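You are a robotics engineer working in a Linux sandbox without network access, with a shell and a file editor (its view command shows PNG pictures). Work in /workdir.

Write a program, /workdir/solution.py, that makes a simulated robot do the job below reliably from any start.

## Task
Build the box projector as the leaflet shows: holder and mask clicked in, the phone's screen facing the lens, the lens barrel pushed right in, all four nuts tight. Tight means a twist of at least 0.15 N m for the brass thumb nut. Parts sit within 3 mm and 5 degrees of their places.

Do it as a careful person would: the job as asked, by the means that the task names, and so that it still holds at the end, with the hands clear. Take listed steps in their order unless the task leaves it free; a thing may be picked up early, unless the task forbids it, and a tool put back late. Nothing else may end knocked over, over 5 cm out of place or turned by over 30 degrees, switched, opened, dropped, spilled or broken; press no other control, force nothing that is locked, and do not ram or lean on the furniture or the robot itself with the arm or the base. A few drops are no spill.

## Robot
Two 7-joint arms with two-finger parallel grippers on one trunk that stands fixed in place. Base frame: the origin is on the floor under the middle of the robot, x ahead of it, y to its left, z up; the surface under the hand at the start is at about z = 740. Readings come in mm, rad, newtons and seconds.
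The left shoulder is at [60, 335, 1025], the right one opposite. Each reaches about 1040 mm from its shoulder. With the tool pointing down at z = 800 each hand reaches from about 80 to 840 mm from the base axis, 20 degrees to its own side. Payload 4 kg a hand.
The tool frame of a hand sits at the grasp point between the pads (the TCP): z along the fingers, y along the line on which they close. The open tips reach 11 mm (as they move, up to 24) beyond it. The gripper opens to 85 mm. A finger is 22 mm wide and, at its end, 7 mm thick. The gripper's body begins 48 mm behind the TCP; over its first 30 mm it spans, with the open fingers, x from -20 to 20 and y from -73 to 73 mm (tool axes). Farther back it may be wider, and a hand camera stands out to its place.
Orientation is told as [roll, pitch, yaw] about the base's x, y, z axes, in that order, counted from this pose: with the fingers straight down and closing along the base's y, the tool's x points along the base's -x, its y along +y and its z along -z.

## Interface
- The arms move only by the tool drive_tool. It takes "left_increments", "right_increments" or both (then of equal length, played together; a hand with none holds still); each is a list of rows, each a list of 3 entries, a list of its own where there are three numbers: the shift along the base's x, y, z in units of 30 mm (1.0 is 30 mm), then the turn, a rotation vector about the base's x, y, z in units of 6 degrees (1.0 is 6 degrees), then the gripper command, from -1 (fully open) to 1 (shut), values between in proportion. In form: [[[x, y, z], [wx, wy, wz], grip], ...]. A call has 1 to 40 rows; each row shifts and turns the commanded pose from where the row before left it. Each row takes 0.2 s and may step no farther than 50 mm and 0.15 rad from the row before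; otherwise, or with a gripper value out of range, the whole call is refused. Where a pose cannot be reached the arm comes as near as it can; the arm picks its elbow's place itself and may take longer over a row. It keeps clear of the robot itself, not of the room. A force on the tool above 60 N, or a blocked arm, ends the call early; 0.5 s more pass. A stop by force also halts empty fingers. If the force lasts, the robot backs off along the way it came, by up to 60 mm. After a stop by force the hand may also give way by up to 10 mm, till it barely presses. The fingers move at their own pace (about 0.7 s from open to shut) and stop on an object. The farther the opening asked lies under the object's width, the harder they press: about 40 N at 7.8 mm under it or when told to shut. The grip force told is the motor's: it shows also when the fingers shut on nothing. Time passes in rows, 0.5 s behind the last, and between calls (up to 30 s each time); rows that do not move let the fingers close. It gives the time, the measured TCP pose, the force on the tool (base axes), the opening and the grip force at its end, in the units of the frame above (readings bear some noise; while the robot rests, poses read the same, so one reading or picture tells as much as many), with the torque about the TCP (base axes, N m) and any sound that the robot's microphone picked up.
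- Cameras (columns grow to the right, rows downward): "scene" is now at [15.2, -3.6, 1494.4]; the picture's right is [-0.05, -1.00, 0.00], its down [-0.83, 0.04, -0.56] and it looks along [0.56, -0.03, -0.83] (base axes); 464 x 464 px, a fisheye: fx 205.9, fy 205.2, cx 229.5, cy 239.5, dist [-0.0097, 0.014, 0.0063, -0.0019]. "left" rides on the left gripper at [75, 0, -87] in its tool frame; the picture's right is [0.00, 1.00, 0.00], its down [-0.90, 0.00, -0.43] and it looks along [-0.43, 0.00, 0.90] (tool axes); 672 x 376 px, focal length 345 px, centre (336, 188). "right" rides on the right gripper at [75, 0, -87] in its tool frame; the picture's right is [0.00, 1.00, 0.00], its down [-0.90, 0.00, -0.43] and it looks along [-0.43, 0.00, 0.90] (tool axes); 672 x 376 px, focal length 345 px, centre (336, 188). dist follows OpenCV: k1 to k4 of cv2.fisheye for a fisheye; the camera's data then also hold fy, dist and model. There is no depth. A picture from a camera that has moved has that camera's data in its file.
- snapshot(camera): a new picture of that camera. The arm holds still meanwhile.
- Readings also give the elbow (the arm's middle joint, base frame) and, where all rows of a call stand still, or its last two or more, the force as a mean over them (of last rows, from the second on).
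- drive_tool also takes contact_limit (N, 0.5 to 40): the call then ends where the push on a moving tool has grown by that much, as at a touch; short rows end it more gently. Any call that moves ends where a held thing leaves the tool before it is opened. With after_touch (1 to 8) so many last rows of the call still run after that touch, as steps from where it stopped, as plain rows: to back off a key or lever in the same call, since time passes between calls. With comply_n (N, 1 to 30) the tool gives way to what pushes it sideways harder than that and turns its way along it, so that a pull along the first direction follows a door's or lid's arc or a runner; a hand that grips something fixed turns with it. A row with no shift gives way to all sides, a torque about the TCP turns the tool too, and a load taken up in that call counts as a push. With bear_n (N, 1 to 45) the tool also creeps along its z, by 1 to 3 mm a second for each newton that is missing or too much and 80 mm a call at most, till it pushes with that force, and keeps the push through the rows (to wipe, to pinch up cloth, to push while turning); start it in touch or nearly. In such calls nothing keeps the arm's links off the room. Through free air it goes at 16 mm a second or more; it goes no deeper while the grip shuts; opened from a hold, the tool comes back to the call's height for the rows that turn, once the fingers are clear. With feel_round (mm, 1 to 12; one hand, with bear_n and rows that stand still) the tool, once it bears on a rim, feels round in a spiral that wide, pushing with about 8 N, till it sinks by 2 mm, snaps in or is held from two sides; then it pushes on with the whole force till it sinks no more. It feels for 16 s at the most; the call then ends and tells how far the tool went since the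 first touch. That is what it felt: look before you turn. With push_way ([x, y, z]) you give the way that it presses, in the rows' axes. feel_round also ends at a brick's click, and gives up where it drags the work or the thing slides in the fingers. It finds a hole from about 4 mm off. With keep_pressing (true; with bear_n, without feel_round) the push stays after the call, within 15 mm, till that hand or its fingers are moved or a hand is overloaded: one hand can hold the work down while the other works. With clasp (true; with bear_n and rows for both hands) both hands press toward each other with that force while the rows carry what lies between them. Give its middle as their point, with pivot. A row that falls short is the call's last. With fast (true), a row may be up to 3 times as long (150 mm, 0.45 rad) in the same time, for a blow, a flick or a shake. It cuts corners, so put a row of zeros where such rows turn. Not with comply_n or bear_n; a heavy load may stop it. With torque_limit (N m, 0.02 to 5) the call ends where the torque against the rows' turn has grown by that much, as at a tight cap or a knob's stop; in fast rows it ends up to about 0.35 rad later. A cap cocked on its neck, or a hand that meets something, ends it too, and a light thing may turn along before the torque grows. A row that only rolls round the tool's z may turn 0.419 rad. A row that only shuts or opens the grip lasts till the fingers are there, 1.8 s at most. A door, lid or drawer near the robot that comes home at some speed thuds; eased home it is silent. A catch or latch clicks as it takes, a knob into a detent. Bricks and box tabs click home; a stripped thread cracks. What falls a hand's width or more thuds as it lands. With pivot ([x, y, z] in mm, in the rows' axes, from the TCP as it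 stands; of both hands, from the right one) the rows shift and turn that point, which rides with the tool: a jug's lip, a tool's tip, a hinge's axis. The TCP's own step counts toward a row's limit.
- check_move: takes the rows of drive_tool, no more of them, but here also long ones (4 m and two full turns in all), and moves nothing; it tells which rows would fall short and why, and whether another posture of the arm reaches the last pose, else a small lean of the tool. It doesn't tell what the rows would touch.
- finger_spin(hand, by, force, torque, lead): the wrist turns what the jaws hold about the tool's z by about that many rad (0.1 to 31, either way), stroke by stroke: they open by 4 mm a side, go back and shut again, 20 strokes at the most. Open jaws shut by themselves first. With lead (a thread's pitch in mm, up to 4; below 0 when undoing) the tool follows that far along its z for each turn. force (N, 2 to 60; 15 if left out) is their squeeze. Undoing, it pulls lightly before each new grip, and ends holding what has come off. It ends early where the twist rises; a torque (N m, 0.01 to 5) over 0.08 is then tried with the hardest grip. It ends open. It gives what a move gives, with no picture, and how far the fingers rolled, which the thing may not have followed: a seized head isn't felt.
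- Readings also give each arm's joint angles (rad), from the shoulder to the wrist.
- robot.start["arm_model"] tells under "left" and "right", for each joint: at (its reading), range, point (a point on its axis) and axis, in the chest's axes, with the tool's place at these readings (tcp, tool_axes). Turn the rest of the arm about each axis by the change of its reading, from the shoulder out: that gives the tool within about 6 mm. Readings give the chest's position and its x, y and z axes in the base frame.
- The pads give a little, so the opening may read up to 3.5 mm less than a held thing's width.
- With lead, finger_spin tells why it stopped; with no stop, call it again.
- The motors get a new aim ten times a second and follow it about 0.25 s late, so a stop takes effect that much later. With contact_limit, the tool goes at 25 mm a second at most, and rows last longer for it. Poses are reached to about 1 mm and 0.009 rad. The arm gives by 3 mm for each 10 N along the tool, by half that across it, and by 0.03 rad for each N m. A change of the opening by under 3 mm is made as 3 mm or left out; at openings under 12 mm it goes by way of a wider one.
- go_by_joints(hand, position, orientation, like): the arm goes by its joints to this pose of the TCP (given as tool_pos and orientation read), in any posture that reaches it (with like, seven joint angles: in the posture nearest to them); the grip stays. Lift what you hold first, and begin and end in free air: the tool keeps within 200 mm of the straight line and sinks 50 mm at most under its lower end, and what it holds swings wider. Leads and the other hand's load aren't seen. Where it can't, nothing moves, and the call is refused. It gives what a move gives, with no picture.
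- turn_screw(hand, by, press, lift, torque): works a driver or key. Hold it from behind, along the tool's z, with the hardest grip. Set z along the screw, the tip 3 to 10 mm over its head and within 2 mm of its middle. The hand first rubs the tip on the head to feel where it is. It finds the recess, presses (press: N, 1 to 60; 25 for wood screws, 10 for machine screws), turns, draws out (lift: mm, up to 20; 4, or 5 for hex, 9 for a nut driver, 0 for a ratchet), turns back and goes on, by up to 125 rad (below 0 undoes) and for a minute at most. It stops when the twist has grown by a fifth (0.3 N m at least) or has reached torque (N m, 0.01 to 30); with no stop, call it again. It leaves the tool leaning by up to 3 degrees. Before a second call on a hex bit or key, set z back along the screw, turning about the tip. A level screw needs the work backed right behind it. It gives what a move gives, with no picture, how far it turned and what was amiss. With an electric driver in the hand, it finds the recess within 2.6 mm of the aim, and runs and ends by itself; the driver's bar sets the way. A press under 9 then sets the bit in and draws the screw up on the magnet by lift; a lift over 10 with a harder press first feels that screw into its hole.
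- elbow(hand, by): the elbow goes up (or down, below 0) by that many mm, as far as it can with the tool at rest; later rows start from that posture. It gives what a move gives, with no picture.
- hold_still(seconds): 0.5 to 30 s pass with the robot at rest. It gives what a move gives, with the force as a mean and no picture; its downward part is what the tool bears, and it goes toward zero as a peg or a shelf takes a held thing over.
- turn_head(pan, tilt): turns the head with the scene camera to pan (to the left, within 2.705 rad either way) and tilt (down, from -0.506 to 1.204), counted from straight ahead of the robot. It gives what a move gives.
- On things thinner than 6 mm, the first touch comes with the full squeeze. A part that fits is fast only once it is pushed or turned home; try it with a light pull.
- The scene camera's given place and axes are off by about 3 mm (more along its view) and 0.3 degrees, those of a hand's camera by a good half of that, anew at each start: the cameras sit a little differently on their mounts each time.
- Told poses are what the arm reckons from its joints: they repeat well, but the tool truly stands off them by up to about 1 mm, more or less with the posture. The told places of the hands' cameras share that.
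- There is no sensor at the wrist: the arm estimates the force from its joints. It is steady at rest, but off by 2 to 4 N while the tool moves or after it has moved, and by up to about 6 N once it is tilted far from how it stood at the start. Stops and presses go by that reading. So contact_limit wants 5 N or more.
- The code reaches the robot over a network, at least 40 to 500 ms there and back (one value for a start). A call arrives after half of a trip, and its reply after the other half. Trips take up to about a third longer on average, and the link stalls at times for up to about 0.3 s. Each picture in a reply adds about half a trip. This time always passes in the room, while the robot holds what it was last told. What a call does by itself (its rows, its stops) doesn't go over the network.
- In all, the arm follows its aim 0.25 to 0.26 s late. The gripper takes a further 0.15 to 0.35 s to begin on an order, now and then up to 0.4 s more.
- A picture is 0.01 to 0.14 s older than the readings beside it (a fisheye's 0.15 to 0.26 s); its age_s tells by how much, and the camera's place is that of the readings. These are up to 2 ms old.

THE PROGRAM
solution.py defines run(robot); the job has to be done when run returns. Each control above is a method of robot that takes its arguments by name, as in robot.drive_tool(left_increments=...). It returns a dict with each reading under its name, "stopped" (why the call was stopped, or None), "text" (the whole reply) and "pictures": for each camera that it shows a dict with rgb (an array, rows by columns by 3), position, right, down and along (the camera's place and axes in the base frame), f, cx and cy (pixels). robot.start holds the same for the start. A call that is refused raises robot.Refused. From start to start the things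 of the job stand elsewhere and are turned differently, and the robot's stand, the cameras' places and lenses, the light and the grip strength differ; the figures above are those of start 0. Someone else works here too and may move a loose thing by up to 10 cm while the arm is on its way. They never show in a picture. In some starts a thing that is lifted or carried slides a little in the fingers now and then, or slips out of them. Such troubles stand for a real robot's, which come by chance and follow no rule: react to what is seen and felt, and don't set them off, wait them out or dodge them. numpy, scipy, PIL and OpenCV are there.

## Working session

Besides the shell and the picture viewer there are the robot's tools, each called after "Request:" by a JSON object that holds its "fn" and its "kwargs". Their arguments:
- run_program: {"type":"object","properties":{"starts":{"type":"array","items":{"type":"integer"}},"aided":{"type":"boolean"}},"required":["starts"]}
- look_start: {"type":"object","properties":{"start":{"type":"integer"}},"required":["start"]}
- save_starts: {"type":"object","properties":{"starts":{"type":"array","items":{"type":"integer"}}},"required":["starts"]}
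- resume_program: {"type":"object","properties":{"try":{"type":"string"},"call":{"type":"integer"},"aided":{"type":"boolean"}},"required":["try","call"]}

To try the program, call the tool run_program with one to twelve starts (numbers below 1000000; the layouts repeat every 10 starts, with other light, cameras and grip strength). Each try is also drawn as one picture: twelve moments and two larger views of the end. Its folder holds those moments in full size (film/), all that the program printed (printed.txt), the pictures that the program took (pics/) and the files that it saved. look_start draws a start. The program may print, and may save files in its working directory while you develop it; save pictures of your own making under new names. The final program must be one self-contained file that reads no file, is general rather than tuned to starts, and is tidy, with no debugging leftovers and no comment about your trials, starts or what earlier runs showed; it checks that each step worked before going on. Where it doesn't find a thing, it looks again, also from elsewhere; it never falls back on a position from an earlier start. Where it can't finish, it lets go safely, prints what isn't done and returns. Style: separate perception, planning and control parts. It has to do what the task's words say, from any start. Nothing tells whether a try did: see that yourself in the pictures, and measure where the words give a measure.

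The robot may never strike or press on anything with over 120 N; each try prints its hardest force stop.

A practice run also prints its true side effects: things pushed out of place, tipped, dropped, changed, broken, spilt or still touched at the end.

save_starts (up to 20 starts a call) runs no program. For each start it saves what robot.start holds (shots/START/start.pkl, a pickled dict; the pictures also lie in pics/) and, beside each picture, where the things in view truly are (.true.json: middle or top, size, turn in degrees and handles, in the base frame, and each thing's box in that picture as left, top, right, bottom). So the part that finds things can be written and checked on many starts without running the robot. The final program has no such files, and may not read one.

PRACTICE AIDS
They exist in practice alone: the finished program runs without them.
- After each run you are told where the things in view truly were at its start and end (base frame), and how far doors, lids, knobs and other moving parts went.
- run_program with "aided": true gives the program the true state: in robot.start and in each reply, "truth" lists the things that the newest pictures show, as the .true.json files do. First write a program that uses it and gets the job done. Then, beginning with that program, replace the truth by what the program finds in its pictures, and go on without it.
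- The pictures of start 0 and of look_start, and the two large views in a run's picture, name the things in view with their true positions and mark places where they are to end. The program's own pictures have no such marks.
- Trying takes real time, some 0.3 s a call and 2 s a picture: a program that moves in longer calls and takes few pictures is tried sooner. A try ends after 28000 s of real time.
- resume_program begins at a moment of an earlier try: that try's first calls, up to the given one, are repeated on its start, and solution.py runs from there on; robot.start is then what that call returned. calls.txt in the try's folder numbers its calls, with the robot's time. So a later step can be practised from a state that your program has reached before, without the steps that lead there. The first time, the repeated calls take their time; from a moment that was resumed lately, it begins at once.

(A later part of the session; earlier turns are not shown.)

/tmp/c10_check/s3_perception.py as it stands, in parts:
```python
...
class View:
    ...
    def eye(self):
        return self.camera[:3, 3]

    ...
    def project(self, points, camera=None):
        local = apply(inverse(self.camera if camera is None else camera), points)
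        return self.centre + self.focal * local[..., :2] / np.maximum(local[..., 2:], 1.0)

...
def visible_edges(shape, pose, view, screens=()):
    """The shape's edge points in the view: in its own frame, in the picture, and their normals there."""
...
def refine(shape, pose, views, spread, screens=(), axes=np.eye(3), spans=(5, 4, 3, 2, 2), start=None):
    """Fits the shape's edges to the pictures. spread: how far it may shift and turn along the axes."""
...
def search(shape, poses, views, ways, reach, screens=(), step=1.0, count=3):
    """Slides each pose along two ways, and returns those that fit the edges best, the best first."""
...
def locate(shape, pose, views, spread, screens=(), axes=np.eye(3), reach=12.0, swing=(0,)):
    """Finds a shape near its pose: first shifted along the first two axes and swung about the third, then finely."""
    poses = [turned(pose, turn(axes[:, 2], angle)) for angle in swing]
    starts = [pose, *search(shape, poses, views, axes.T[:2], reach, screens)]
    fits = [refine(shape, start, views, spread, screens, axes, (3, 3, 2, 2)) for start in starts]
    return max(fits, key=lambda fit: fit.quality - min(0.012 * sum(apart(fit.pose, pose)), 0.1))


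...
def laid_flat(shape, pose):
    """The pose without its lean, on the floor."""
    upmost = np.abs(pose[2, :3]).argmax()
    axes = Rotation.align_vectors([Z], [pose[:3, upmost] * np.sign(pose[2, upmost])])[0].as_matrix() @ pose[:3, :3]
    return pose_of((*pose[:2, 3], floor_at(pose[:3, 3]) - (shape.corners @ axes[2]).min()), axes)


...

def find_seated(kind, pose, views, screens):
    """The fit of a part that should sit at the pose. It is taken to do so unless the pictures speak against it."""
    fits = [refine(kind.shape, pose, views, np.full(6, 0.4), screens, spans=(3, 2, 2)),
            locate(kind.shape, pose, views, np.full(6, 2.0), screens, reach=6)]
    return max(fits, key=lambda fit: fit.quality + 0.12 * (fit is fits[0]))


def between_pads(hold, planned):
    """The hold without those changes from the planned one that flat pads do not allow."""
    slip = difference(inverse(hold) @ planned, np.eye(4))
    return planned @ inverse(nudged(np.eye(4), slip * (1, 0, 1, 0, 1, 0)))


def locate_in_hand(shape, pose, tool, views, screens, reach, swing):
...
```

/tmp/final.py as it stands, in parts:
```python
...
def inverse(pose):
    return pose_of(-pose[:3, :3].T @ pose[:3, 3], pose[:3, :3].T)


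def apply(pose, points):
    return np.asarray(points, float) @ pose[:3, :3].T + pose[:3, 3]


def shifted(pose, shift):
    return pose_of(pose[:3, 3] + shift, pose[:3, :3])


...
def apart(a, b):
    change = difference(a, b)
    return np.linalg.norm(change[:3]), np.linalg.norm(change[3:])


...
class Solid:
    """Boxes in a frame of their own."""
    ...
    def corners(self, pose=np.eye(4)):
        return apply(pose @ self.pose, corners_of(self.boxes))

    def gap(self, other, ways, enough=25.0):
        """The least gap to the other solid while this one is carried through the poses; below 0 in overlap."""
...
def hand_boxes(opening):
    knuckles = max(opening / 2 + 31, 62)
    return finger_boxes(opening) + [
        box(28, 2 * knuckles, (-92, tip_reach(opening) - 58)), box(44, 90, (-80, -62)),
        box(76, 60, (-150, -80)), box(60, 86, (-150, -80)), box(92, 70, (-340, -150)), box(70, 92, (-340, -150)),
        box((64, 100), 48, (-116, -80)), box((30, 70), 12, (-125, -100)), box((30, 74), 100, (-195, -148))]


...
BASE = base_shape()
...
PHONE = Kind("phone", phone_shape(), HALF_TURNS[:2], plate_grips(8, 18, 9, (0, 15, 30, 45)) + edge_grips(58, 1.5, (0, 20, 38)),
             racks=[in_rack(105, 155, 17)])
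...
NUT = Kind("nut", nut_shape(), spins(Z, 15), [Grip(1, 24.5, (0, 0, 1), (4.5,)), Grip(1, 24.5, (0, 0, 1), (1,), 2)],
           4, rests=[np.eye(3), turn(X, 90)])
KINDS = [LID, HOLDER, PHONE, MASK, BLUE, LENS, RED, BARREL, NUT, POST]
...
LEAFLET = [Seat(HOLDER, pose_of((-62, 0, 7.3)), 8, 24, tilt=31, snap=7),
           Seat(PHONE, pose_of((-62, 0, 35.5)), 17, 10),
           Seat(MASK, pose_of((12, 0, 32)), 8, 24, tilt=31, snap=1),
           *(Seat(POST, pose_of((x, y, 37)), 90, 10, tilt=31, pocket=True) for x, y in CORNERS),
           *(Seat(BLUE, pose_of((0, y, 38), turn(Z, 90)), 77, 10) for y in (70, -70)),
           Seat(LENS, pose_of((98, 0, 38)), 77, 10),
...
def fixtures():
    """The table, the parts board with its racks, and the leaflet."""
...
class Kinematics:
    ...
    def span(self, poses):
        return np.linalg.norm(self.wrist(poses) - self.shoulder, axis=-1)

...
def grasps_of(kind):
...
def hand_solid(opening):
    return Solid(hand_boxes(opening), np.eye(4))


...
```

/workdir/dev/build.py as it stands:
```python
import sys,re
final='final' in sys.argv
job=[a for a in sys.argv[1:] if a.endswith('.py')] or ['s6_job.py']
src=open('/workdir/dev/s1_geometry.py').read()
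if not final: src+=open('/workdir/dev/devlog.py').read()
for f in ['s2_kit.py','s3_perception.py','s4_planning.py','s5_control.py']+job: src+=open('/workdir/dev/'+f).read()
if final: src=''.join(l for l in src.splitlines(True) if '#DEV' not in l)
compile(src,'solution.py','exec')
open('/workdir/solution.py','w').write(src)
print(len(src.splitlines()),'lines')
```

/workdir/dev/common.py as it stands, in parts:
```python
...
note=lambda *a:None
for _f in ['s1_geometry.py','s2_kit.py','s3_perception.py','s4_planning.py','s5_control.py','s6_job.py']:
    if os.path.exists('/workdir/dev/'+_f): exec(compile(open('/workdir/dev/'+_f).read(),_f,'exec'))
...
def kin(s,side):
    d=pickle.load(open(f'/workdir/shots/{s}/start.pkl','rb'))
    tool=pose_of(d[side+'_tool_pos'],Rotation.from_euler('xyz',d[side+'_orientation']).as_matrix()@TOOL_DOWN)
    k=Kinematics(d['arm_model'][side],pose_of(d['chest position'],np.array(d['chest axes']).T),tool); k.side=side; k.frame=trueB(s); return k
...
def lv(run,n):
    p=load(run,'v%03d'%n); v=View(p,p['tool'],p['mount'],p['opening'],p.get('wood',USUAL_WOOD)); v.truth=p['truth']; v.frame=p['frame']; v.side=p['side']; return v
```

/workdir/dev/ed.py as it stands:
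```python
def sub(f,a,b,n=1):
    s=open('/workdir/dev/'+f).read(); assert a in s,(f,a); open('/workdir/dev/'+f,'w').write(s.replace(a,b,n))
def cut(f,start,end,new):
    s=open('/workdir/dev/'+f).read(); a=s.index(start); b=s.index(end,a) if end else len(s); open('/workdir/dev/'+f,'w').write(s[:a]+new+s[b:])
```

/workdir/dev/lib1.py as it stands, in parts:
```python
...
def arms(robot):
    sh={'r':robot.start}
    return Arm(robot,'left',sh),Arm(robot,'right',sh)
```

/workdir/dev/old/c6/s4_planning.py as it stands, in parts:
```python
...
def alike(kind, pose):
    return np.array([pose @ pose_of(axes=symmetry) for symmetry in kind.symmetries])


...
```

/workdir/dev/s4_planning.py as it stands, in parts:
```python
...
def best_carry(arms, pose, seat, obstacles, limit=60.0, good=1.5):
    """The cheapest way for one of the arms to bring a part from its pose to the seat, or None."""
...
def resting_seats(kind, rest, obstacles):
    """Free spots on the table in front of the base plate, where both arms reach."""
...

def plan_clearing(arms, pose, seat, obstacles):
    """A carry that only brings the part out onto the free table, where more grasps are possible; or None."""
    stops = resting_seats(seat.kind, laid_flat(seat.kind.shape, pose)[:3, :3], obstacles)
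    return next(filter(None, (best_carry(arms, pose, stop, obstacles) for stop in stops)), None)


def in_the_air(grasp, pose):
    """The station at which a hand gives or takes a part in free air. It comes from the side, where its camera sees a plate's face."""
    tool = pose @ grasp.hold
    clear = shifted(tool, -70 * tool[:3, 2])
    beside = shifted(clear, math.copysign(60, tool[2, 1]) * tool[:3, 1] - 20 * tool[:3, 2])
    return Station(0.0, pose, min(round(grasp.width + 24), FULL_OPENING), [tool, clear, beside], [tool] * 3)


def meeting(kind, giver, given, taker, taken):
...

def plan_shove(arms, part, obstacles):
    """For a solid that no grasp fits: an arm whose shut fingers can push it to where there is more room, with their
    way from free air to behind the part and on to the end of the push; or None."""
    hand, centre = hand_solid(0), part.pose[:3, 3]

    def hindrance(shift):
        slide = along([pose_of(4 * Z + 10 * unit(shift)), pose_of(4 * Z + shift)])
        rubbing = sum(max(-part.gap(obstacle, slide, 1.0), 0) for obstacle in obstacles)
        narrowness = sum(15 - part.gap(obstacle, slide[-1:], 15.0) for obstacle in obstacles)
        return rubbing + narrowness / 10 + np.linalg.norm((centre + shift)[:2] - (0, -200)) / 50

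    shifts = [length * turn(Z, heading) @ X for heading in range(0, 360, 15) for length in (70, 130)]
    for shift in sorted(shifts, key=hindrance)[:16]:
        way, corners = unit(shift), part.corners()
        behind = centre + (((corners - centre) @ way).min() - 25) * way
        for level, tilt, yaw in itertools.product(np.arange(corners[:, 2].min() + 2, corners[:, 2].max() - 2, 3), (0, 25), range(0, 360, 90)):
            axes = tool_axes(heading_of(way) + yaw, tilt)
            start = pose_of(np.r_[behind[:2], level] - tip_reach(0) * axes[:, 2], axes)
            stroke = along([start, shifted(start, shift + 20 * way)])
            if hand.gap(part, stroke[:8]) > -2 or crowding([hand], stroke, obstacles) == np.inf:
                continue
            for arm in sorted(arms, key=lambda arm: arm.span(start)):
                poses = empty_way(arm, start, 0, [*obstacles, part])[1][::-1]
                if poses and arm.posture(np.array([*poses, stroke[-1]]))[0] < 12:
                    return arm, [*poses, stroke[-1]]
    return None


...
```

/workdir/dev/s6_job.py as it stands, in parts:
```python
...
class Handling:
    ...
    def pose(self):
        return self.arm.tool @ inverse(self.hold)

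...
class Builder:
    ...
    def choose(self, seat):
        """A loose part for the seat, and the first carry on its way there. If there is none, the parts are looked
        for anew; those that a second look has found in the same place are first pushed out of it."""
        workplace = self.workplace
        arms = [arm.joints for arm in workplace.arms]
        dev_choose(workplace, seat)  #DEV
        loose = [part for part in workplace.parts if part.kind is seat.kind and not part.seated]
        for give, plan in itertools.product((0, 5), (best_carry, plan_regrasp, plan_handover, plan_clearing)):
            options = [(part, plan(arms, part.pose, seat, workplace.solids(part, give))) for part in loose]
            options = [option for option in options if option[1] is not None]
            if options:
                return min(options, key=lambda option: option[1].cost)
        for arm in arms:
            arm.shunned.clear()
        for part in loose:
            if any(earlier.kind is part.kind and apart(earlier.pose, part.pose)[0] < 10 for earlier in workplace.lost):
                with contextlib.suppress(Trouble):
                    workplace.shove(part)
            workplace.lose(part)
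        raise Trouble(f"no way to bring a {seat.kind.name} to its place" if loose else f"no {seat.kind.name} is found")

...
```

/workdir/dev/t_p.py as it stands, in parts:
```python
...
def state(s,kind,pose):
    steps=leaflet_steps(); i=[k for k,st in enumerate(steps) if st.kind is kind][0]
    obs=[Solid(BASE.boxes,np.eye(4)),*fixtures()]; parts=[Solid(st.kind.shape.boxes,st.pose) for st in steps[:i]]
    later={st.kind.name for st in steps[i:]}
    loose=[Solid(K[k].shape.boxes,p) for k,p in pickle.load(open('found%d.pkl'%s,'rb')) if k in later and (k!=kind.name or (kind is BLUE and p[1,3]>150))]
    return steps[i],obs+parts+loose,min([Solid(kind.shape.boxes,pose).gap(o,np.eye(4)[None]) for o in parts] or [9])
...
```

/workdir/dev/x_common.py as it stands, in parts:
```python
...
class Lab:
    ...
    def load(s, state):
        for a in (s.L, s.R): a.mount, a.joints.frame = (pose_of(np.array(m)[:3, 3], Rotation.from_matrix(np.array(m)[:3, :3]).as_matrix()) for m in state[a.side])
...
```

```bash
cd /workdir/dev; for s in 224 229 222; do ./lg 026 $s | grep -v '] \. ' | grep -v 'anchor\|climbed\|rack \|fits' | grep -B4 -A3 'TROUBLE' | cut -c1-170 ; echo; done; grep -h REFUSED ../runs/026*/log.txt | cut -c1-400
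```

```text
[290 708 993 126] approach post [-0.87 3.04 1.05 0.14 0.05 -0.03] q 0.81 171 
[293 713 997 126] approach post [-0.86 3.51 1.28 0.24 0.12 -0.06] q 0.74 339 
[303 741 1019 126] CARRY post left [-1.33 -158.99 19.] -> [-98. -70. 37.] cost 0.6 20 
[310 753 1028 126] approach post [12.68 -0.98 0.51 -0.56 -0.52 -0.68] q 0.31 169 
[310 753 1028 126] TROUBLE the post is no longer in its place
[329 797 1066 134] detected post [16.49 -159.81 18.46] [-0.01 -0. -1.] q 0.67 937
[329 797 1066 134] CARRY post left [16.49 -159.81 19.07] -> [-98. -70. 37.] cost 0.8 20 
[334 819 1077 134] approach post [0.28 -0.13 -0.33 -0.57 -0.03 0.24] q 0.87 157 
--
[760 2112 2619 187] HOME nut [-0.12 0.5 -0.31 -0.07 0.1 0.] q 0.82 163 
[760 2112 2626 194] CARRY nut right [-206.08 -107.25 -9.08] -> [0. -157.3 -14.] cost 11.1 24.5 
[767 2142 2643 194] approach nut [-0.32 -1.01 -0.61 -0.01 0.01 1.67] q 0.82 86 
[770 2147 2646 194] approach nut [-0.28 -0.92 -1.15 0.07 0. 1.14] q 0.83 171 
[778 2178 2675 194] TROUBLE the nut is not in the fingers
[797 2220 2705 199] detected nut [2.68 -152.7 -13.98] [0. -0. 1.] q 0.87 409
[797 2220 2707 201] CARRY nut left [2.68 -152.7 -13.98] -> [-98. -70. 88.] cost 3.4 24.5 
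[803 2243 2719 201] approach nut [-0.49 -0.11 0.86 -0.41 0.41 0.] q 0.66 81 

[524 975 1304 95] HOME lens barrel [-0.62 0.37 -0.66 0. 0.11 0.23] q 0.76 254 
[524 975 1304 95] CARRY lid left [-411.91 92.93 0.76] -> [0. 0. 89.] cost 0.8 18 
[532 991 1313 95] approach lid [1.14 -0.48 -0.58 0.33 0.22 0.01] q 0.83 174 
[535 995 1316 96] approach lid [1.16 -0.5 -0.5 0.28 0.17 -0.01] q 0.81 336 
[539 1001 1325 96] TROUBLE the lid is not in the fingers
[558 1034 1357 101] detected lid [-410.56 88.72 0.35] [-0. 0. 1.] q 0.84 1662
[558 1034 1358 101] CARRY lid left [-410.56 88.72 0.49] -> [0. 0. 89.] cost 0.8 18 
[563 1049 1365 101] approach lid [0.65 -0.47 -0.21 0.26 0.23 -0.05] q 0.84 173 

[550 1037 1348 106] HOME lens barrel [-0.56 0.39 -0.95 0. 0.2 0.11] q 0.81 254 
[550 1037 1348 107] CARRY lid left [-321.92 101.36 0.84] -> [0. 0. 89.] cost 0.8 18 
[558 1053 1356 107] approach lid [0.68 -0.71 -2. 0.29 -0.21 -0.28] q 0.82 175 
[561 1057 1361 107] approach lid [0.66 -0.77 -2.15 0.38 -0.35 -0.28] q 0.32 333 
[561 1057 1361 107] TROUBLE the lid is no longer in its place
[580 1092 1394 113] detected lid [-320.71 49.04 -0.87] [-0. -0. 1.] q 0.87 1623
[580 1092 1394 113] CARRY lid left [-320.71 49.04 0.28] -> [0. 0. 89.] cost 0.7 18 
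[585 1108 1403 113] approach lid [0.38 -0.1 -1.17 0.52 0.19 0.] q 0.82 174 

[101 259 431 54] REFUSED go_by_joints was refused: it found no way there; nothing moved [ 1.04  0.88 -0.55  1.67  1.61  1.39 -2.4 ] [ 0.78  1.12 -0.6   0.65  1.03  1.26  1.91]
[100 246 454 57] REFUSED go_by_joints was refused: it found no way there; nothing moved [ 1.03  0.88 -0.57  1.69  1.63  1.39 -2.41] [ 0.78  1.12 -0.6   0.64  1.03  1.27  1.91]
```

```bash
cd /workdir/dev; cat > e24.py <<'EOF'
from ed import *
cut('s3_perception.py',"def find_seated(","def between_pads(",'''def find_seated(kind, pose, views, screens):
    """The fit of a part that should sit at the pose. It is taken to do so unless its edges are clearly seen elsewhere."""
    firm = refine(kind.shape, pose, views, np.full(6, 0.4), screens, spans=(3, 2, 2))
    free = locate(kind.shape, pose, views, np.full(6, 2.0), screens, reach=6)
    moves = [0.0]
    for view in views:
        edges, pixels, normals = visible_edges(kind.shape, firm.pose, view, screens)
        moves += list(np.abs(((view.project(apply(free.pose, edges[:, :3])) - pixels) * normals).sum(1)))
    DEV["seated"] = (firm.quality, free.quality, np.percentile(moves, 85))  #DEV
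    return free if free.quality > firm.quality + 0.12 and np.percentile(moves, 85) > 1.5 else firm


''')
cut('s4_planning.py',"def plan_clearing(","def in_the_air(","")
sub('s4_planning.py',"def plan_shove(",'''def plan_clearing(arms, pose, seat, obstacles):
    """A carry that only brings the part out onto the free table, from where there is a way to the seat; or None."""
    rest = laid_flat(seat.kind.shape, pose)[:3, :3]
    size = np.ptp(seat.kind.shape.corners @ rest.T, axis=0)
    if size[2] > 4.2 * size[:2].min():
        return None
    for stop in resting_seats(seat.kind, rest, obstacles)[:4]:
        first = best_carry(arms, pose, stop, obstacles)
        if first and any(plan(arms, stop.pose, seat, obstacles) for plan in (best_carry, plan_regrasp, plan_handover)):
            return first
    return None


def plan_shove(''')
sub('s6_job.py',"""        for give, plan in itertools.product((0, 5),""","""        room = Solid(seat.kind.shape.boxes, seat.pose)
        loose = [part for part in loose if room.gap(part.solid, np.eye(4)[None]) < 0] or loose
        for give, plan in itertools.product((0, 5),""")
cut('s6_job.py','''        """A loose part for the seat, and the first carry''','''        workplace = self.workplace
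        arms''','''        """A loose part for the seat (one that is in its way comes first), and the first carry on its way there. If there
        is none, the parts are looked for anew; those found twice in the same place are first pushed out of it."""
''')
EOF
python e24.py; python build.py; cat > t_h2.py <<'EOF'
import sys
DEV={}
from common import *
import common; common.DEV=DEV
K={k.name:k for k in KINDS}
def cases(run):
    looks=[];c=None
    for l in open(f'/workdir/runs/{run}/log.txt'):
        m=re.search(r'look . v(\d+)',l)
        if m: looks.append(int(m[1]))
        m=re.search(r'choose (c\d+)',l)
        if m: c=m[1]
        if ' HOME ' in l: yield c,looks[-2:],l
for run in sys.argv[1:]:
  for c,looks,l in cases(run):
    d=pickle.load(open(f'/workdir/runs/{run}/{c}.pkl','rb')); seat=LEAFLET[d['seat']]; kind=seat.kind
    if kind is NUT and 'TRUE' in l: continue
    views=[lv(run,n) for n in looks]
    screens=[Solid(BASE.boxes,np.eye(4)),*fixtures()]+[Solid(K[n].shape.boxes,p) for n,p,s in d['parts'] if s]
    hand=Solid(hand_boxes(round(views[0].opening)),views[0].tool)
    for k,v in enumerate(views):
        f=refine(BASE, np.eye(4), [v], (1.5, 1.5, 0.7, 0.05, 0.05, 0.2), screens[1:]+[Solid(kind.shape.boxes,seat.pose)]+[hand]*k, spans=(5, 3, 2, 2))
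        if f.quality>.5 and f.count>20: v.tool=inverse(f.pose)@v.tool
    views[1].blocked.append(hand)
    out=[]
    poses=kind.alike(seat.pose) if kind is PHONE else [seat.pose]
    for off in (0,3,5):
        p=shifted(poses[0],-off*seat.way); f=find_seated(kind,p,views,screens); s,a=apart(f.pose,p)
        out.append('%s q %.2f/%.2f mv %.1f s %.1f a %.1f'%('HOME' if f.quality>.4 and s<2 and a<3.5 else 'no  ',*DEV['seated'],s,a))
    print(run[-3:],kind.name[:9].ljust(9),' | '.join(out),flush=True)
EOF
export OMP_NUM_THREADS=1; (python t_h2.py 026_start223 021_start142 > /tmp/h1.txt &  python t_h2.py 021_start148 026_start221 > /tmp/h2.txt; wait); cat /tmp/h1.txt /tmp/h2.txt
```

```text
2467 lines
223 holder    HOME q 0.93/0.93 mv 0.0 s 0.2 a 0.1 | HOME q 0.74/0.74 mv 0.0 s 0.6 a 0.1 | HOME q 0.74/0.74 mv 0.1 s 1.2 a 0.1
223 phone     HOME q 0.80/0.85 mv 0.3 s 0.8 a 0.2 | no   q 0.55/0.85 mv 1.9 s 3.9 a 2.3 | HOME q 0.54/0.56 mv 0.1 s 0.5 a 0.2
223 mask      HOME q 0.73/0.73 mv 0.1 s 0.8 a 0.1 | HOME q 0.72/0.71 mv 0.2 s 1.0 a 0.5 | HOME q 0.70/0.72 mv 0.3 s 1.2 a 0.3
223 post      HOME q 0.93/0.92 mv 0.2 s 0.9 a 0.9 | HOME q 0.86/0.85 mv 0.1 s 1.2 a 0.7 | HOME q 0.79/0.86 mv 0.3 s 1.5 a 0.8
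223 post      HOME q 0.86/0.85 mv 0.1 s 0.7 a 0.5 | no   q 0.85/0.84 mv 0.3 s 2.0 a 0.6 | no   q 0.71/0.85 mv 2.0 s 4.6 a 1.0
223 post      HOME q 0.95/0.95 mv 0.0 s 0.4 a 0.2 | HOME q 0.85/0.95 mv 0.6 s 1.5 a 0.3 | no   q 0.76/0.94 mv 3.4 s 4.8 a 0.2
223 post      HOME q 0.87/0.88 mv 0.2 s 0.2 a 1.0 | no   q 0.88/0.88 mv 0.2 s 2.6 a 1.0 | no   q 0.68/0.88 mv 4.2 s 4.9 a 1.7
223 blue pane HOME q 0.74/0.87 mv 0.6 s 0.7 a 0.2 | no   q 0.73/0.85 mv 0.7 s 2.0 a 0.3 | no   q 0.72/0.82 mv 0.9 s 3.7 a 0.3
142 holder    HOME q 0.87/0.87 mv 0.1 s 0.2 a 0.2 | no   q 0.71/0.85 mv 3.2 s 2.8 a 1.2 | HOME q 0.74/0.73 mv 0.2 s 0.7 a 0.1
142 phone     HOME q 0.82/0.81 mv 0.1 s 0.5 a 0.4 | HOME q 0.61/0.58 mv 0.4 s 1.8 a 0.8 | HOME q 0.60/0.60 mv 0.4 s 0.4 a 0.8
142 mask      HOME q 0.83/0.83 mv 0.0 s 0.1 a 0.2 | HOME q 0.78/0.79 mv 0.1 s 0.3 a 0.3 | HOME q 0.82/0.79 mv 0.5 s 1.7 a 0.2
142 post      HOME q 0.84/0.84 mv 0.0 s 0.5 a 0.2 | HOME q 0.76/0.84 mv 0.4 s 1.7 a 0.2 | no   q 0.77/0.84 mv 1.3 s 2.1 a 0.5
142 post      HOME q 0.76/0.75 mv 0.1 s 0.6 a 0.6 | HOME q 0.74/0.75 mv 0.4 s 1.9 a 1.0 | HOME q 0.64/0.75 mv 3.3 s 1.0 a 0.7
142 post      HOME q 0.86/0.86 mv 0.1 s 0.5 a 0.6 | HOME q 0.81/0.86 mv 1.0 s 0.8 a 0.6 | HOME q 0.78/0.83 mv 1.0 s 1.1 a 0.8
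142 post      HOME q 0.85/0.85 mv 0.2 s 0.4 a 0.7 | no   q 0.87/0.85 mv 0.2 s 2.4 a 0.8 | HOME q 0.72/0.84 mv 3.3 s 0.6 a 1.3
142 blue pane HOME q 0.79/0.79 mv 0.1 s 0.4 a 0.4 | no   q 0.80/0.79 mv 0.2 s 2.7 a 0.3 | no   q 0.60/0.80 mv 1.5 s 4.9 a 1.6
142 blue pane HOME q 0.89/0.90 mv 0.2 s 0.2 a 0.3 | HOME q 0.62/0.69 mv 2.1 s 0.4 a 0.2 | no   q 0.62/0.53 mv 1.3 s 2.3 a 0.2
142 lens pane HOME q 0.82/0.83 mv 0.1 s 0.9 a 0.3 | HOME q 0.68/0.83 mv 1.5 s 1.3 a 0.2 | no   q 0.54/0.70 mv 9.6 s 7.4 a 4.2
142 plain red HOME q 0.76/0.92 mv 0.7 s 0.5 a 0.4 | HOME q 0.78/0.92 mv 0.6 s 1.6 a 0.8 | no   q 0.75/0.92 mv 0.9 s 3.2 a 0.7
142 plain red HOME q 0.78/0.84 mv 0.5 s 0.6 a 0.5 | HOME q 0.76/0.83 mv 0.6 s 1.7 a 0.5 | no   q 0.75/0.84 mv 0.9 s 3.4 a 0.4
142 lens barr HOME q 0.78/0.78 mv 0.0 s 0.8 a 0.1 | no   q 0.78/0.78 mv 0.1 s 3.2 a 0.2 | no   q 0.14/0.78 mv 12.3 s 5.2 a 0.1
142 lid       HOME q 0.68/0.69 mv 0.0 s 0.5 a 0.4 | no   q 0.62/0.69 mv 1.2 s 2.3 a 0.4 | no   q 0.32/0.65 mv 4.6 s 4.1 a 0.6
148 holder    HOME q 0.82/0.81 mv 0.1 s 0.4 a 0.3 | HOME q 0.62/0.61 mv 0.1 s 1.5 a 0.1 | HOME q 0.61/0.61 mv 0.0 s 0.3 a 0.1
148 phone     HOME q 0.78/0.78 mv 0.1 s 0.9 a 1.5 | no   q 0.61/0.77 mv 1.7 s 3.6 a 1.6 | HOME q 0.58/0.59 mv 0.1 s 0.6 a 1.7
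148 mask      HOME q 0.84/0.84 mv 0.1 s 0.4 a 0.2 | HOME q 0.72/0.72 mv 0.1 s 0.4 a 0.2 | no   q 0.72/0.72 mv 0.2 s 2.1 a 0.2
148 post      HOME q 0.87/0.89 mv 0.2 s 1.0 a 0.8 | HOME q 0.81/0.82 mv 0.2 s 1.4 a 0.3 | HOME q 0.76/0.82 mv 0.5 s 1.8 a 0.5
148 post      HOME q 0.77/0.77 mv 0.0 s 0.5 a 0.3 | no   q 0.72/0.77 mv 0.3 s 2.0 a 0.4 | no   q 0.60/0.77 mv 3.8 s 4.9 a 0.3
148 post      no   q 0.64/0.78 mv 2.5 s 2.6 a 1.7 | no   q 0.61/0.77 mv 5.1 s 5.6 a 1.5 | HOME q 0.61/0.59 mv 0.3 s 0.4 a 1.2
148 post      HOME q 0.83/0.84 mv 0.0 s 0.8 a 0.3 | no   q 0.83/0.84 mv 0.2 s 2.6 a 0.2 | no   q 0.67/0.83 mv 3.2 s 5.0 a 0.4
148 blue pane HOME q 0.76/0.77 mv 0.5 s 0.9 a 0.2 | HOME q 0.73/0.78 mv 0.5 s 1.7 a 0.2 | no   q 0.70/0.76 mv 0.6 s 3.5 a 0.2
148 blue pane HOME q 0.80/0.81 mv 0.1 s 0.1 a 0.4 | HOME q 0.62/0.65 mv 2.0 s 0.5 a 0.2 | no   q 0.62/0.49 mv 1.5 s 2.3 a 0.2
148 lens pane HOME q 0.85/0.84 mv 0.0 s 0.1 a 0.3 | HOME q 0.61/0.73 mv 8.5 s 0.6 a 0.3 | no   q 0.61/0.68 mv 8.4 s 2.4 a 0.3
148 plain red HOME q 0.87/0.70 mv 0.3 s 0.3 a 0.8 | HOME q 0.62/0.68 mv 7.7 s 0.7 a 0.4 | no   q 0.62/0.58 mv 0.1 s 2.5 a 0.4
148 lens barr HOME q 0.85/0.84 mv 0.1 s 0.7 a 0.3 | no   q 0.34/0.84 mv 3.9 s 2.7 a 0.4 | no   q 0.41/0.84 mv 8.4 s 4.7 a 0.4
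148 lid       HOME q 0.68/0.68 mv 0.0 s 1.1 a 0.6 | no   q 0.50/0.51 mv 0.2 s 2.0 a 0.7 | no   q 0.38/0.39 mv 0.1 s 1.9 a 1.1
221 holder    HOME q 0.88/0.88 mv 0.0 s 0.3 a 0.1 | HOME q 0.72/0.72 mv 0.2 s 1.1 a 0.3 | HOME q 0.72/0.71 mv 0.2 s 0.8 a 0.3
221 phone     HOME q 0.86/0.86 mv 0.1 s 0.7 a 1.2 | no   q 0.69/0.86 mv 2.2 s 3.5 a 1.3 | HOME q 0.59/0.58 mv 0.1 s 1.0 a 1.5
221 mask      HOME q 0.75/0.76 mv 0.2 s 0.6 a 0.0 | HOME q 0.65/0.68 mv 1.9 s 0.5 a 0.0 | HOME q 0.66/0.68 mv 1.3 s 1.9 a 0.0
221 post      HOME q 0.86/0.86 mv 0.1 s 0.5 a 0.1 | HOME q 0.82/0.82 mv 0.1 s 0.8 a 0.7 | HOME q 0.79/0.82 mv 0.5 s 1.7 a 0.8
221 post      HOME q 0.74/0.74 mv 0.1 s 0.5 a 0.5 | no   q 0.73/0.74 mv 0.2 s 2.0 a 0.9 | HOME q 0.56/0.57 mv 0.5 s 0.9 a 0.6
221 post      HOME q 0.80/0.79 mv 0.2 s 0.4 a 0.9 | HOME q 0.69/0.79 mv 0.5 s 1.7 a 0.9 | no   q 0.61/0.76 mv 2.8 s 4.7 a 1.5
221 post      HOME q 0.79/0.79 mv 0.1 s 0.5 a 0.4 | no   q 0.67/0.79 mv 3.1 s 3.3 a 0.6 | HOME q 0.63/0.65 mv 3.8 s 0.4 a 0.5
221 blue pane HOME q 0.70/0.77 mv 0.3 s 0.3 a 0.3 | no   q 0.71/0.79 mv 7.9 s 2.5 a 0.3 | no   q 0.68/0.78 mv 7.9 s 4.1 a 0.3
221 blue pane HOME q 0.83/0.83 mv 0.1 s 0.3 a 0.1 | HOME q 0.61/0.68 mv 1.4 s 0.5 a 0.2 | no   q 0.61/0.59 mv 7.9 s 2.4 a 0.1
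221 lens pane HOME q 0.85/0.85 mv 0.1 s 0.6 a 0.3 | no   q 0.80/0.86 mv 0.6 s 2.3 a 0.3 | HOME q 0.58/0.64 mv 8.6 s 1.1 a 0.3
221 plain red HOME q 0.76/0.76 mv 0.1 s 0.3 a 0.5 | HOME q 0.51/0.50 mv 0.1 s 0.7 a 0.3 | no   q 0.51/0.48 mv 2.1 s 2.5 a 0.3
221 lens barr HOME q 0.80/0.80 mv 0.1 s 0.9 a 0.2 | no   q 0.80/0.80 mv 0.1 s 2.3 a 0.4 | no   q 0.18/0.80 mv 9.7 s 4.3 a 0.3
221 lid       HOME q 0.70/0.70 mv 0.3 s 0.9 a 0.5 | no   q 0.65/0.70 mv 0.4 s 3.0 a 0.5 | no   q 0.45/0.56 mv 1.9 s 2.3 a 1.1
221 nut       HOME q 0.80/0.80 mv 0.1 s 0.7 a 0.2 | no   q 0.81/0.81 mv 0.1 s 2.2 a 0.3 | HOME q 0.63/0.73 mv 1.1 s 2.0 a 0.2
221 nut       HOME q 0.81/0.80 mv 0.3 s 0.4 a 0.4 | no   q 0.73/0.80 mv 0.7 s 2.1 a 0.2 | HOME q 0.48/0.55 mv 5.2 s 1.1 a 0.6
221 nut       HOME q 0.80/0.81 mv 0.1 s 0.6 a 0.2 | no   q 0.82/0.81 mv 0.1 s 2.3 a 0.3 | HOME q 0.63/0.66 mv 0.4 s 1.9 a 0.4
221 nut       HOME q 0.85/0.86 mv 0.0 s 0.6 a 0.1 | no   q 0.87/0.87 mv 0.1 s 2.7 a 0.1 | no   q 0.42/0.57 mv 4.8 s 2.8 a 3.8
```

```bash
cd /workdir/dev; cat t_p.py | head -50; export OMP_NUM_THREADS=1; ./mockall 3 4 5 8
```

```text
"""plans for the dropped poses, in a realistic state of the build"""
from common import *
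import common,glob,sys,time
K={k.name:k for k in KINDS}
if not os.path.exists('dropped.pkl'):
    rng=np.random.default_rng(0); out=[]
    for f in sorted(glob.glob('/workdir/runs/017_start*/drop*.pkl')):
        d=pickle.load(open(f,'rb')); run=f.split('/')[-2]; kind=K[d['kind']]; vs=[lv(run,n) for n in d['views']]
        ps=detect(kind,1,vs,[Solid(BASE.boxes,np.eye(4)),*fixtures()],[Solid(K[k].shape.boxes,p) for k,p in d['parts']],d['area'],[],rng)
        if ps: out.append((int(run[-1]),d['views'][0],kind.name,ps[0]))
    pickle.dump(out,open('dropped.pkl','wb'))
def state(s,kind,pose):
    steps=leaflet_steps(); i=[k for k,st in enumerate(steps) if st.kind is kind][0]
    obs=[Solid(BASE.boxes,np.eye(4)),*fixtures()]; parts=[Solid(st.kind.shape.boxes,st.pose) for st in steps[:i]]
    later={st.kind.name for st in steps[i:]}
    loose=[Solid(K[k].shape.boxes,p) for k,p in pickle.load(open('found%d.pkl'%s,'rb')) if k in later and (k!=kind.name or (kind is BLUE and p[1,3]>150))]
    return steps[i],obs+parts+loose,min([Solid(kind.shape.boxes,pose).gap(o,np.eye(4)[None]) for o in parts] or [9])
if __name__=='__main__':
  for s,n,name,pose in pickle.load(open('dropped.pkl','rb')):
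    if len(sys.argv)>1 and name not in sys.argv[1].split(',') and '%d:%d'%(s,n) not in sys.argv[1].split(','): continue
    kind=K[name]; arms=[kin(s,'left'),kin(s,'right')]; seat,obs,g=state(s,kind,pose)
    if g<-3: obs=[o for o in obs[:5]]+[o for o in obs[5:] if Solid(kind.shape.boxes,pose).gap(o,np.eye(4)[None])>-3]
    t0=time.time(); c=best_carry(arms,pose,seat,obs) or plan_regrasp(arms,pose,seat,obs); t1=time.time(); how='direct' if c and c.seat is seat else 'rest'
    if c is None: c=plan_handover(arms,pose,seat,obs); how='handover'
    npk=[len(pick_stations(a,kind,pose,obs).cheapest(16)) for a in arms] if c is None else ''
    print('%d:%d'%(s,n),name,pose[:3,3].round(),pose[2,:3].round(1),'(clash)' if g<-3 else '',(how,c.arm.side,round(c.cost,1),c.grasp.width,describe(c.pick.laden[0])[:8]) if c else 'NONE picks %s'%npk,'%.1f %.1fs'%(t1-t0,time.time()-t1),flush=True)
3: The projector is built. dry run ok 732 calls 1326 s  watches 17 carries 17 
4: The projector is built. dry run ok 769 calls 1379 s  watches 17 carries 19 
5: The projector is built. dry run ok 725 calls 1306 s  watches 17 carries 17 
8: The projector is built. dry run ok 815 calls 1485 s  watches 17 carries 21 
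```

```bash
cd /workdir/dev; export OMP_NUM_THREADS=1; cat > t_p2.py <<'EOF'
from t_p import *
rows=pickle.load(open('dropped.pkl','rb'))[int(sys.argv[1])::2]
for s,n,name,pose in rows:
    kind=K[name]; arms=[kin(s,'left'),kin(s,'right')]; seat,obs,g=state(s,kind,pose)
    if g<-3: obs=[o for o in obs[:5]]+[o for o in obs[5:] if Solid(kind.shape.boxes,pose).gap(o,np.eye(4)[None])>-3]
    t0=time.time()
    for plan in (best_carry,plan_regrasp,plan_handover,plan_clearing):
        c=plan(arms,pose,seat,obs)
        if c: break
    how=plan.__name__ if c else 'NONE'
    if not c:
        sh=plan_shove(arms,Solid(kind.shape.boxes,pose),obs); how+=' shove %s'%(sh and (sh[1][-1]-sh[1][-2])[:3,3].round())
    print('%d:%d'%(s,n),name,pose[:3,3].round(),pose[2,:3].round(1),'(clash)' if g<-3 else '',how,'%.1fs'%(time.time()-t0),flush=True)
EOF
(timeout 550 python t_p2.py 0 > /tmp/p0.txt 2>&1 & timeout 550 python t_p2.py 1 > /tmp/p1.txt 2>&1; wait); cat /tmp/p0.txt /tmp/p1.txt | grep -v 'best_carry\|plan_regrasp\|plan_handover'; cat /tmp/p0.txt /tmp/p1.txt | wc -l; python -c "
import pickle;print(len(pickle.load(open('dropped.pkl','rb'))))"
```

```text
2:20 nut [-66.  39.   6.] [-0. -0.  1.] (clash) NONE shove None 65.0s
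3:19 nut [-156.  -54.   -6.] [-0. -0. -1.]  plan_clearing 30.9s
5:42 blue panel [-16.   9.   1.] [-1. -0.  0.] (clash) NONE shove None 15.8s
6:18 nut [ 21. -36.   7.] [-0.  0.  1.] (clash) NONE shove None 87.4s
6:35 lid [-0.  1. 23.] [0.  0.1 1. ] (clash) NONE shove [  -0. -150.    0.] 69.7s
8:19 nut [-26.  52.  10.] [0.3 0.4 0.8]  NONE shove None 40.3s
9:13 lens panel [164.  17.  -2.] [-1.   0.1  0. ]  plan_clearing 14.3s
9:42 blue panel [334. 154.  33.] [-0.6  0.  -0.8]  NONE shove [-150.    0.    0.] 7.2s
2:13 lens panel [365.  48.  15.] [1.  0.  0.3]  NONE shove [-145.  -39.    0.] 28.7s
2:41 blue panel [335. 153.  33.] [0.6 0.  0.8]  NONE shove [-150.    0.    0.] 8.6s
3:54 mask [66. 10.  2.] [-1.  0. -0.]  NONE shove None 3.2s
6:11 blue panel [108. 124.  15.] [-0.7 -0.   0.7]  NONE shove [-87.  23.   0.] 13.9s
8:54 mask [264.  45.   7.] [ 1.   0.1 -0.2]  NONE shove [-90.   0.   0.] 12.4s
65
65
```

```bash
cd /workdir/dev; export OMP_NUM_THREADS=1; cat > t_p3.py <<'EOF'
from t_p import *
s,n,name,pose=[r for r in pickle.load(open('dropped.pkl','rb')) if r[:2]==(3,54)][0]
kind=K[name]; arms=[kin(s,'left'),kin(s,'right')]; seat,obs,g=state(s,kind,pose)
print(pose); part=Solid(kind.shape.boxes,pose); print(part.corners()[:,2].min(),part.corners()[:,2].max())
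for g in grasps_of(kind):
    t=pose@g.hold
    if g.edgewise and t[2,2]<-.99: print(g.width,t[:3,3],[round(hand_solid(85).gap(o,t[None]),1) for o in obs[:8]], arms[1].span(t),arms[0].span(t))
EOF
python t_p3.py
```

```text
[[-0.01 -0.18  0.98 66.25]
 [ 0.01  0.98  0.18 10.19]
 [-1.    0.01 -0.01  1.58]
 [ 0.    0.    0.    1.  ]]
-1.6233674578879964 4.746294360228028
72 [ 78.5  -33.38  11.87] [np.float64(0.8), np.float64(21.3), np.float64(12.3), 25.0, 25.0, 25.0, 25.0, 25.0] 631.0220492419179 605.786031839835
72 [ 78.54 -33.42  16.87] [np.float64(5.7), 25.0, np.float64(17.3), 25.0, 25.0, 25.0, 25.0, 25.0] 631.4512185770886 606.2713202112755
72 [ 78.76 -34.75  11.76] [np.float64(-0.6), np.float64(19.9), np.float64(10.9), 25.0, 25.0, 25.0, 25.0, 25.0] 593.0931228184877 575.0262520013125
72 [ 78.91 -35.43  16.72] [np.float64(1.9), np.float64(24.8), np.float64(15.8), 25.0, 25.0, 25.0, 25.0, 25.0] 592.9387970585866 575.0446420184852
72 [ 78.25 -32.01  11.79] [np.float64(-0.4), np.float64(20.1), np.float64(11.1), 25.0, 25.0, 25.0, 25.0, 25.0] 669.0006411310084 637.3312050684219
72 [ 78.16 -31.4   16.75] [np.float64(4.2), 25.0, np.float64(16.0), 25.0, 25.0, 25.0, 25.0, 25.0] 669.9809540372133 638.2722555658482
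72 [ 78.5  -33.38  11.87] [np.float64(0.8), np.float64(21.3), np.float64(12.3), 25.0, 25.0, 25.0, 25.0, 25.0] 631.0220492419179 605.786031839835
72 [ 78.54 -33.42  16.87] [np.float64(5.7), 25.0, np.float64(17.3), 25.0, 25.0, 25.0, 25.0, 25.0] 631.4512185770886 606.2713202112755
72 [ 78.76 -34.75  11.76] [np.float64(-0.6), np.float64(19.9), np.float64(10.9), 25.0, 25.0, 25.0, 25.0, 25.0] 593.0931228184877 575.0262520013125
72 [ 78.91 -35.43  16.72] [np.float64(1.9), np.float64(24.8), np.float64(15.8), 25.0, 25.0, 25.0, 25.0, 25.0] 592.9387970585866 575.0446420184852
72 [ 78.25 -32.01  11.79] [np.float64(-0.4), np.float64(20.1), np.float64(11.1), 25.0, 25.0, 25.0, 25.0, 25.0] 669.0006411310084 637.3312050684219
72 [ 78.16 -31.4   16.75] [np.float64(4.2), 25.0, np.float64(16.0), 25.0, 25.0, 25.0, 25.0, 25.0] 669.9809540372133 638.2722555658482
72 [62.   55.09 12.59] [np.float64(-10.8), np.float64(22.0), np.float64(13.0), np.float64(5.1), 25.0, 25.0, 25.0, 25.0] 713.7344273031305 675.5653161570347
72 [62.03 55.06 17.59] [np.float64(-9.0), 25.0, np.float64(18.0), np.float64(10.1), 25.0, 25.0, 25.0, 25.0] 714.1138897478107 676.0005131157991
72 [62.26 53.72 12.49] [np.float64(-7.6), np.float64(20.6), np.float64(11.6), np.float64(4.8), 25.0, 25.0, 25.0, 25.0] 674.879866553123 642.2945946905476
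72 [62.41 53.05 17.44] [np.float64(-7.5), 25.0, np.float64(16.6), np.float64(9.7), 25.0, 25.0, 25.0, 25.0] 674.6571910448009 642.2196062245278
72 [61.74 56.46 12.51] [np.float64(-18.3), np.float64(20.8), np.float64(11.8), np.float64(3.8), 25.0, 25.0, 25.0, 25.0] 752.5386953944902 709.3147884544284
72 [61.66 57.07 17.48] [np.float64(-17.7), 25.0, np.float64(16.8), np.float64(8.8), 25.0, 25.0, 25.0, 25.0] 753.4882763374316 710.2431625607508
72 [62.   55.09 12.59] [np.float64(-10.8), np.float64(22.0), np.float64(13.0), np.float64(5.1), 25.0, 25.0, 25.0, 25.0] 713.7344273031305 675.5653161570347
72 [62.03 55.06 17.59] [np.float64(-9.0), 25.0, np.float64(18.0), np.float64(10.1), 25.0, 25.0, 25.0, 25.0] 714.1138897478107 676.0005131157991
72 [62.26 53.72 12.49] [np.float64(-7.6), np.float64(20.6), np.float64(11.6), np.float64(4.8), 25.0, 25.0, 25.0, 25.0] 674.879866553123 642.2945946905476
72 [62.41 53.05 17.44] [np.float64(-7.5), 25.0, np.float64(16.6), np.float64(9.7), 25.0, 25.0, 25.0, 25.0] 674.6571910448009 642.2196062245278
72 [61.74 56.46 12.51] [np.float64(-18.3), np.float64(20.8), np.float64(11.8), np.float64(3.8), 25.0, 25.0, 25.0, 25.0] 752.5386953944902 709.3147884544284
72 [61.66 57.07 17.48] [np.float64(-17.7), 25.0, np.float64(16.8), np.float64(8.8), 25.0, 25.0, 25.0, 25.0] 753.4882763374316 710.2431625607508
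80 [66.3  10.14  9.53] [np.float64(-2.0), np.float64(19.0), np.float64(10.0), 25.0, 25.0, 25.0, 25.0, 25.0] 673.4945987811402 637.3203692449913
80 [66.34 10.11 14.53] [np.float64(3.0), np.float64(24.0), np.float64(15.0), 25.0, 25.0, 25.0, 25.0, 25.0] 673.8765425427655 637.7603433751924
80 [66.49  9.12  9.46] [np.float64(-3.4), np.float64(17.6), np.float64(8.6), 25.0, 25.0, 25.0, 25.0, 25.0] 635.4757888076925 605.3377378100917
80 [66.64  8.44 14.41] [np.float64(1.6), np.float64(22.5), np.float64(13.5), 25.0, 25.0, 25.0, 25.0, 25.0] 635.2641271833 605.2842266597015
80 [66.11 11.16  9.47] [np.float64(-3.2), np.float64(17.8), np.float64(8.8), 25.0, 25.0, 25.0, 25.0, 25.0] 711.5329455543819 669.9171503432124
80 [66.02 11.77 14.44] [np.float64(1.7), np.float64(22.7), np.float64(13.7), 25.0, 25.0, 25.0, 25.0, 25.0] 712.4768736764092 670.8359990121427
80 [66.3  10.14  9.53] [np.float64(-2.0), np.float64(19.0), np.float64(10.0), 25.0, 25.0, 25.0, 25.0, 25.0] 673.4945987811402 637.3203692449913
80 [66.34 10.11 14.53] [np.float64(3.0), np.float64(24.0), np.float64(15.0), 25.0, 25.0, 25.0, 25.0, 25.0] 673.8765425427655 637.7603433751924
80 [66.49  9.12  9.46] [np.float64(-9.0), np.float64(17.6), np.float64(8.6), 25.0, 25.0, 25.0, 25.0, 25.0] 635.4757888076925 605.3377378100917
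80 [66.64  8.44 14.41] [np.float64(-4.0), np.float64(22.5), np.float64(13.5), 25.0, 25.0, 25.0, 25.0, 25.0] 635.2641271833 605.2842266597015
80 [66.11 11.16  9.47] [np.float64(-3.2), np.float64(17.8), np.float64(8.8), 25.0, 25.0, 25.0, 25.0, 25.0] 711.5329455543819 669.9171503432124
80 [66.02 11.77 14.44] [np.float64(1.7), np.float64(22.7), np.float64(13.7), 25.0, 25.0, 25.0, 25.0, 25.0] 712.4768736764092 670.8359990121427
```

```bash
cd /workdir/dev; mkdir -p old/c11b && cp s?_*.py old/c11b/; python build.py final; cp ../solution.py /workdir/dev/final_a.py; grep -c 'DEV\|note(' ../solution.py; sed -n '/^def find_seated/,/^def between/p;/    def choose/,/    def fetch/p;/^def run/,$p' ../solution.py; cat mock.py | head -30
```

```text
2366 lines
0
def find_seated(kind, pose, views, screens):
    """The fit of a part that should sit at the pose. It is taken to do so unless its edges are clearly seen elsewhere."""
    firm = refine(kind.shape, pose, views, np.full(6, 0.4), screens, spans=(3, 2, 2))
    free = locate(kind.shape, pose, views, np.full(6, 2.0), screens, reach=6)
    moves = [0.0]
    for view in views:
        edges, pixels, normals = visible_edges(kind.shape, firm.pose, view, screens)
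        moves += list(np.abs(((view.project(apply(free.pose, edges[:, :3])) - pixels) * normals).sum(1)))
    return free if free.quality > firm.quality + 0.12 and np.percentile(moves, 85) > 1.5 else firm


def between_pads(hold, planned):
    def choose(self, seat):
        """A loose part for the seat (one that is in its way comes first), and the first carry on its way there. If there
        is none, the parts are looked for anew; those found twice in the same place are first pushed out of it."""
        workplace = self.workplace
        arms = [arm.joints for arm in workplace.arms]
        loose = [part for part in workplace.parts if part.kind is seat.kind and not part.seated]
        room = Solid(seat.kind.shape.boxes, seat.pose)
        loose = [part for part in loose if room.gap(part.solid, np.eye(4)[None]) < 0] or loose
        for give, plan in itertools.product((0, 5), (best_carry, plan_regrasp, plan_handover, plan_clearing)):
            options = [(part, plan(arms, part.pose, seat, workplace.solids(part, give))) for part in loose]
            options = [option for option in options if option[1] is not None]
            if options:
                return min(options, key=lambda option: option[1].cost)
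        for arm in arms:
            arm.shunned.clear()
        for part in loose:
            if any(earlier.kind is part.kind and apart(earlier.pose, part.pose)[0] < 10 for earlier in workplace.lost):
                with contextlib.suppress(Trouble):
                    workplace.shove(part)
            workplace.lose(part)
        raise Trouble(f"no way to bring a {seat.kind.name} to its place" if loose else f"no {seat.kind.name} is found")

    def fetch(self, part, carry, seat):
def run(robot):
    builder = Builder(robot)
    try:
        builder.build()
        print("The projector is built.")
    except Trouble as trouble:
        print(f"Stopped: {trouble}. Not done: {', '.join(seat.kind.name for seat in builder.left_to_do)}.")
    builder.clear_hands()
"""kinematic dry run: catches python errors and reach problems"""
import sys,pickle,os,copy,numpy as np
os.makedirs('/tmp/mock',exist_ok=True); os.chdir('/tmp/mock')
G={'__name__':'sol'}; import types; m=types.ModuleType('sol'); sys.modules['sol']=m; G=m.__dict__
exec(compile(open('/workdir/solution.py').read(),'solution.py','exec'),G)
from scipy.spatial.transform import Rotation
class Robot:
    class Refused(Exception): pass
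    def __init__(s,n):
        s.start=pickle.load(open(f'/workdir/shots/{n}/start.pkl','rb')); s.r=dict(s.start); s.r['text']=''
        s.T={k:m.pose_of(s.r[k+'_tool_pos'],Rotation.from_euler('xyz',s.r[k+'_orientation']).as_matrix()@m.TOOL_DOWN) for k in ('left','right')}
        s.mt={k:m.inverse(s.T[k])@m.pose_of(s.start['pictures'][k]['position'],m.camera_axes(s.start['pictures'][k])) for k in s.T}
        s.k={k:m.Kinematics(s.start['arm_model'][k],m.pose_of(s.r['chest position'],np.transpose(s.r['chest axes'])),s.T[k].copy()) for k in s.T}
    def out(s,dt):
        s.r=dict(s.r); s.r['clock']+=dt
        for k,T in s.T.items():
            s.r[k+'_tool_pos']=T[:3,3].round(1).tolist(); s.r[k+'_orientation']=Rotation.from_matrix(T[:3,:3]@m.TOOL_DOWN).as_euler('xyz').tolist()
        return s.r
    def drive_tool(s,**a):
        for k in s.T:
            rows=a.get(k+'_increments') or []
            for d,w,g in rows:
                assert np.linalg.norm(d)*30<=50 and np.linalg.norm(w)*6<=8.6 and -1<=g<=1
                s.T[k]=m.nudged(s.T[k],np.r_[np.array(d)*30,np.array(w)*6]); s.r[k+'_opening']=(1-g)*42.5
            if rows:
                n=len(rows); q=s.k[k].solve(s.T[k][None],np.array([s.r[k+'_joint angles']]))[0]
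                if np.isnan(q).any(): print('UNREACHABLE ROW',k,s.T[k][:3,3])
                else: s.r[k+'_joint angles']=q.tolist()
        return s.out(n*.2+.5)
    def go_by_joints(s,hand,position,orientation,like):
```

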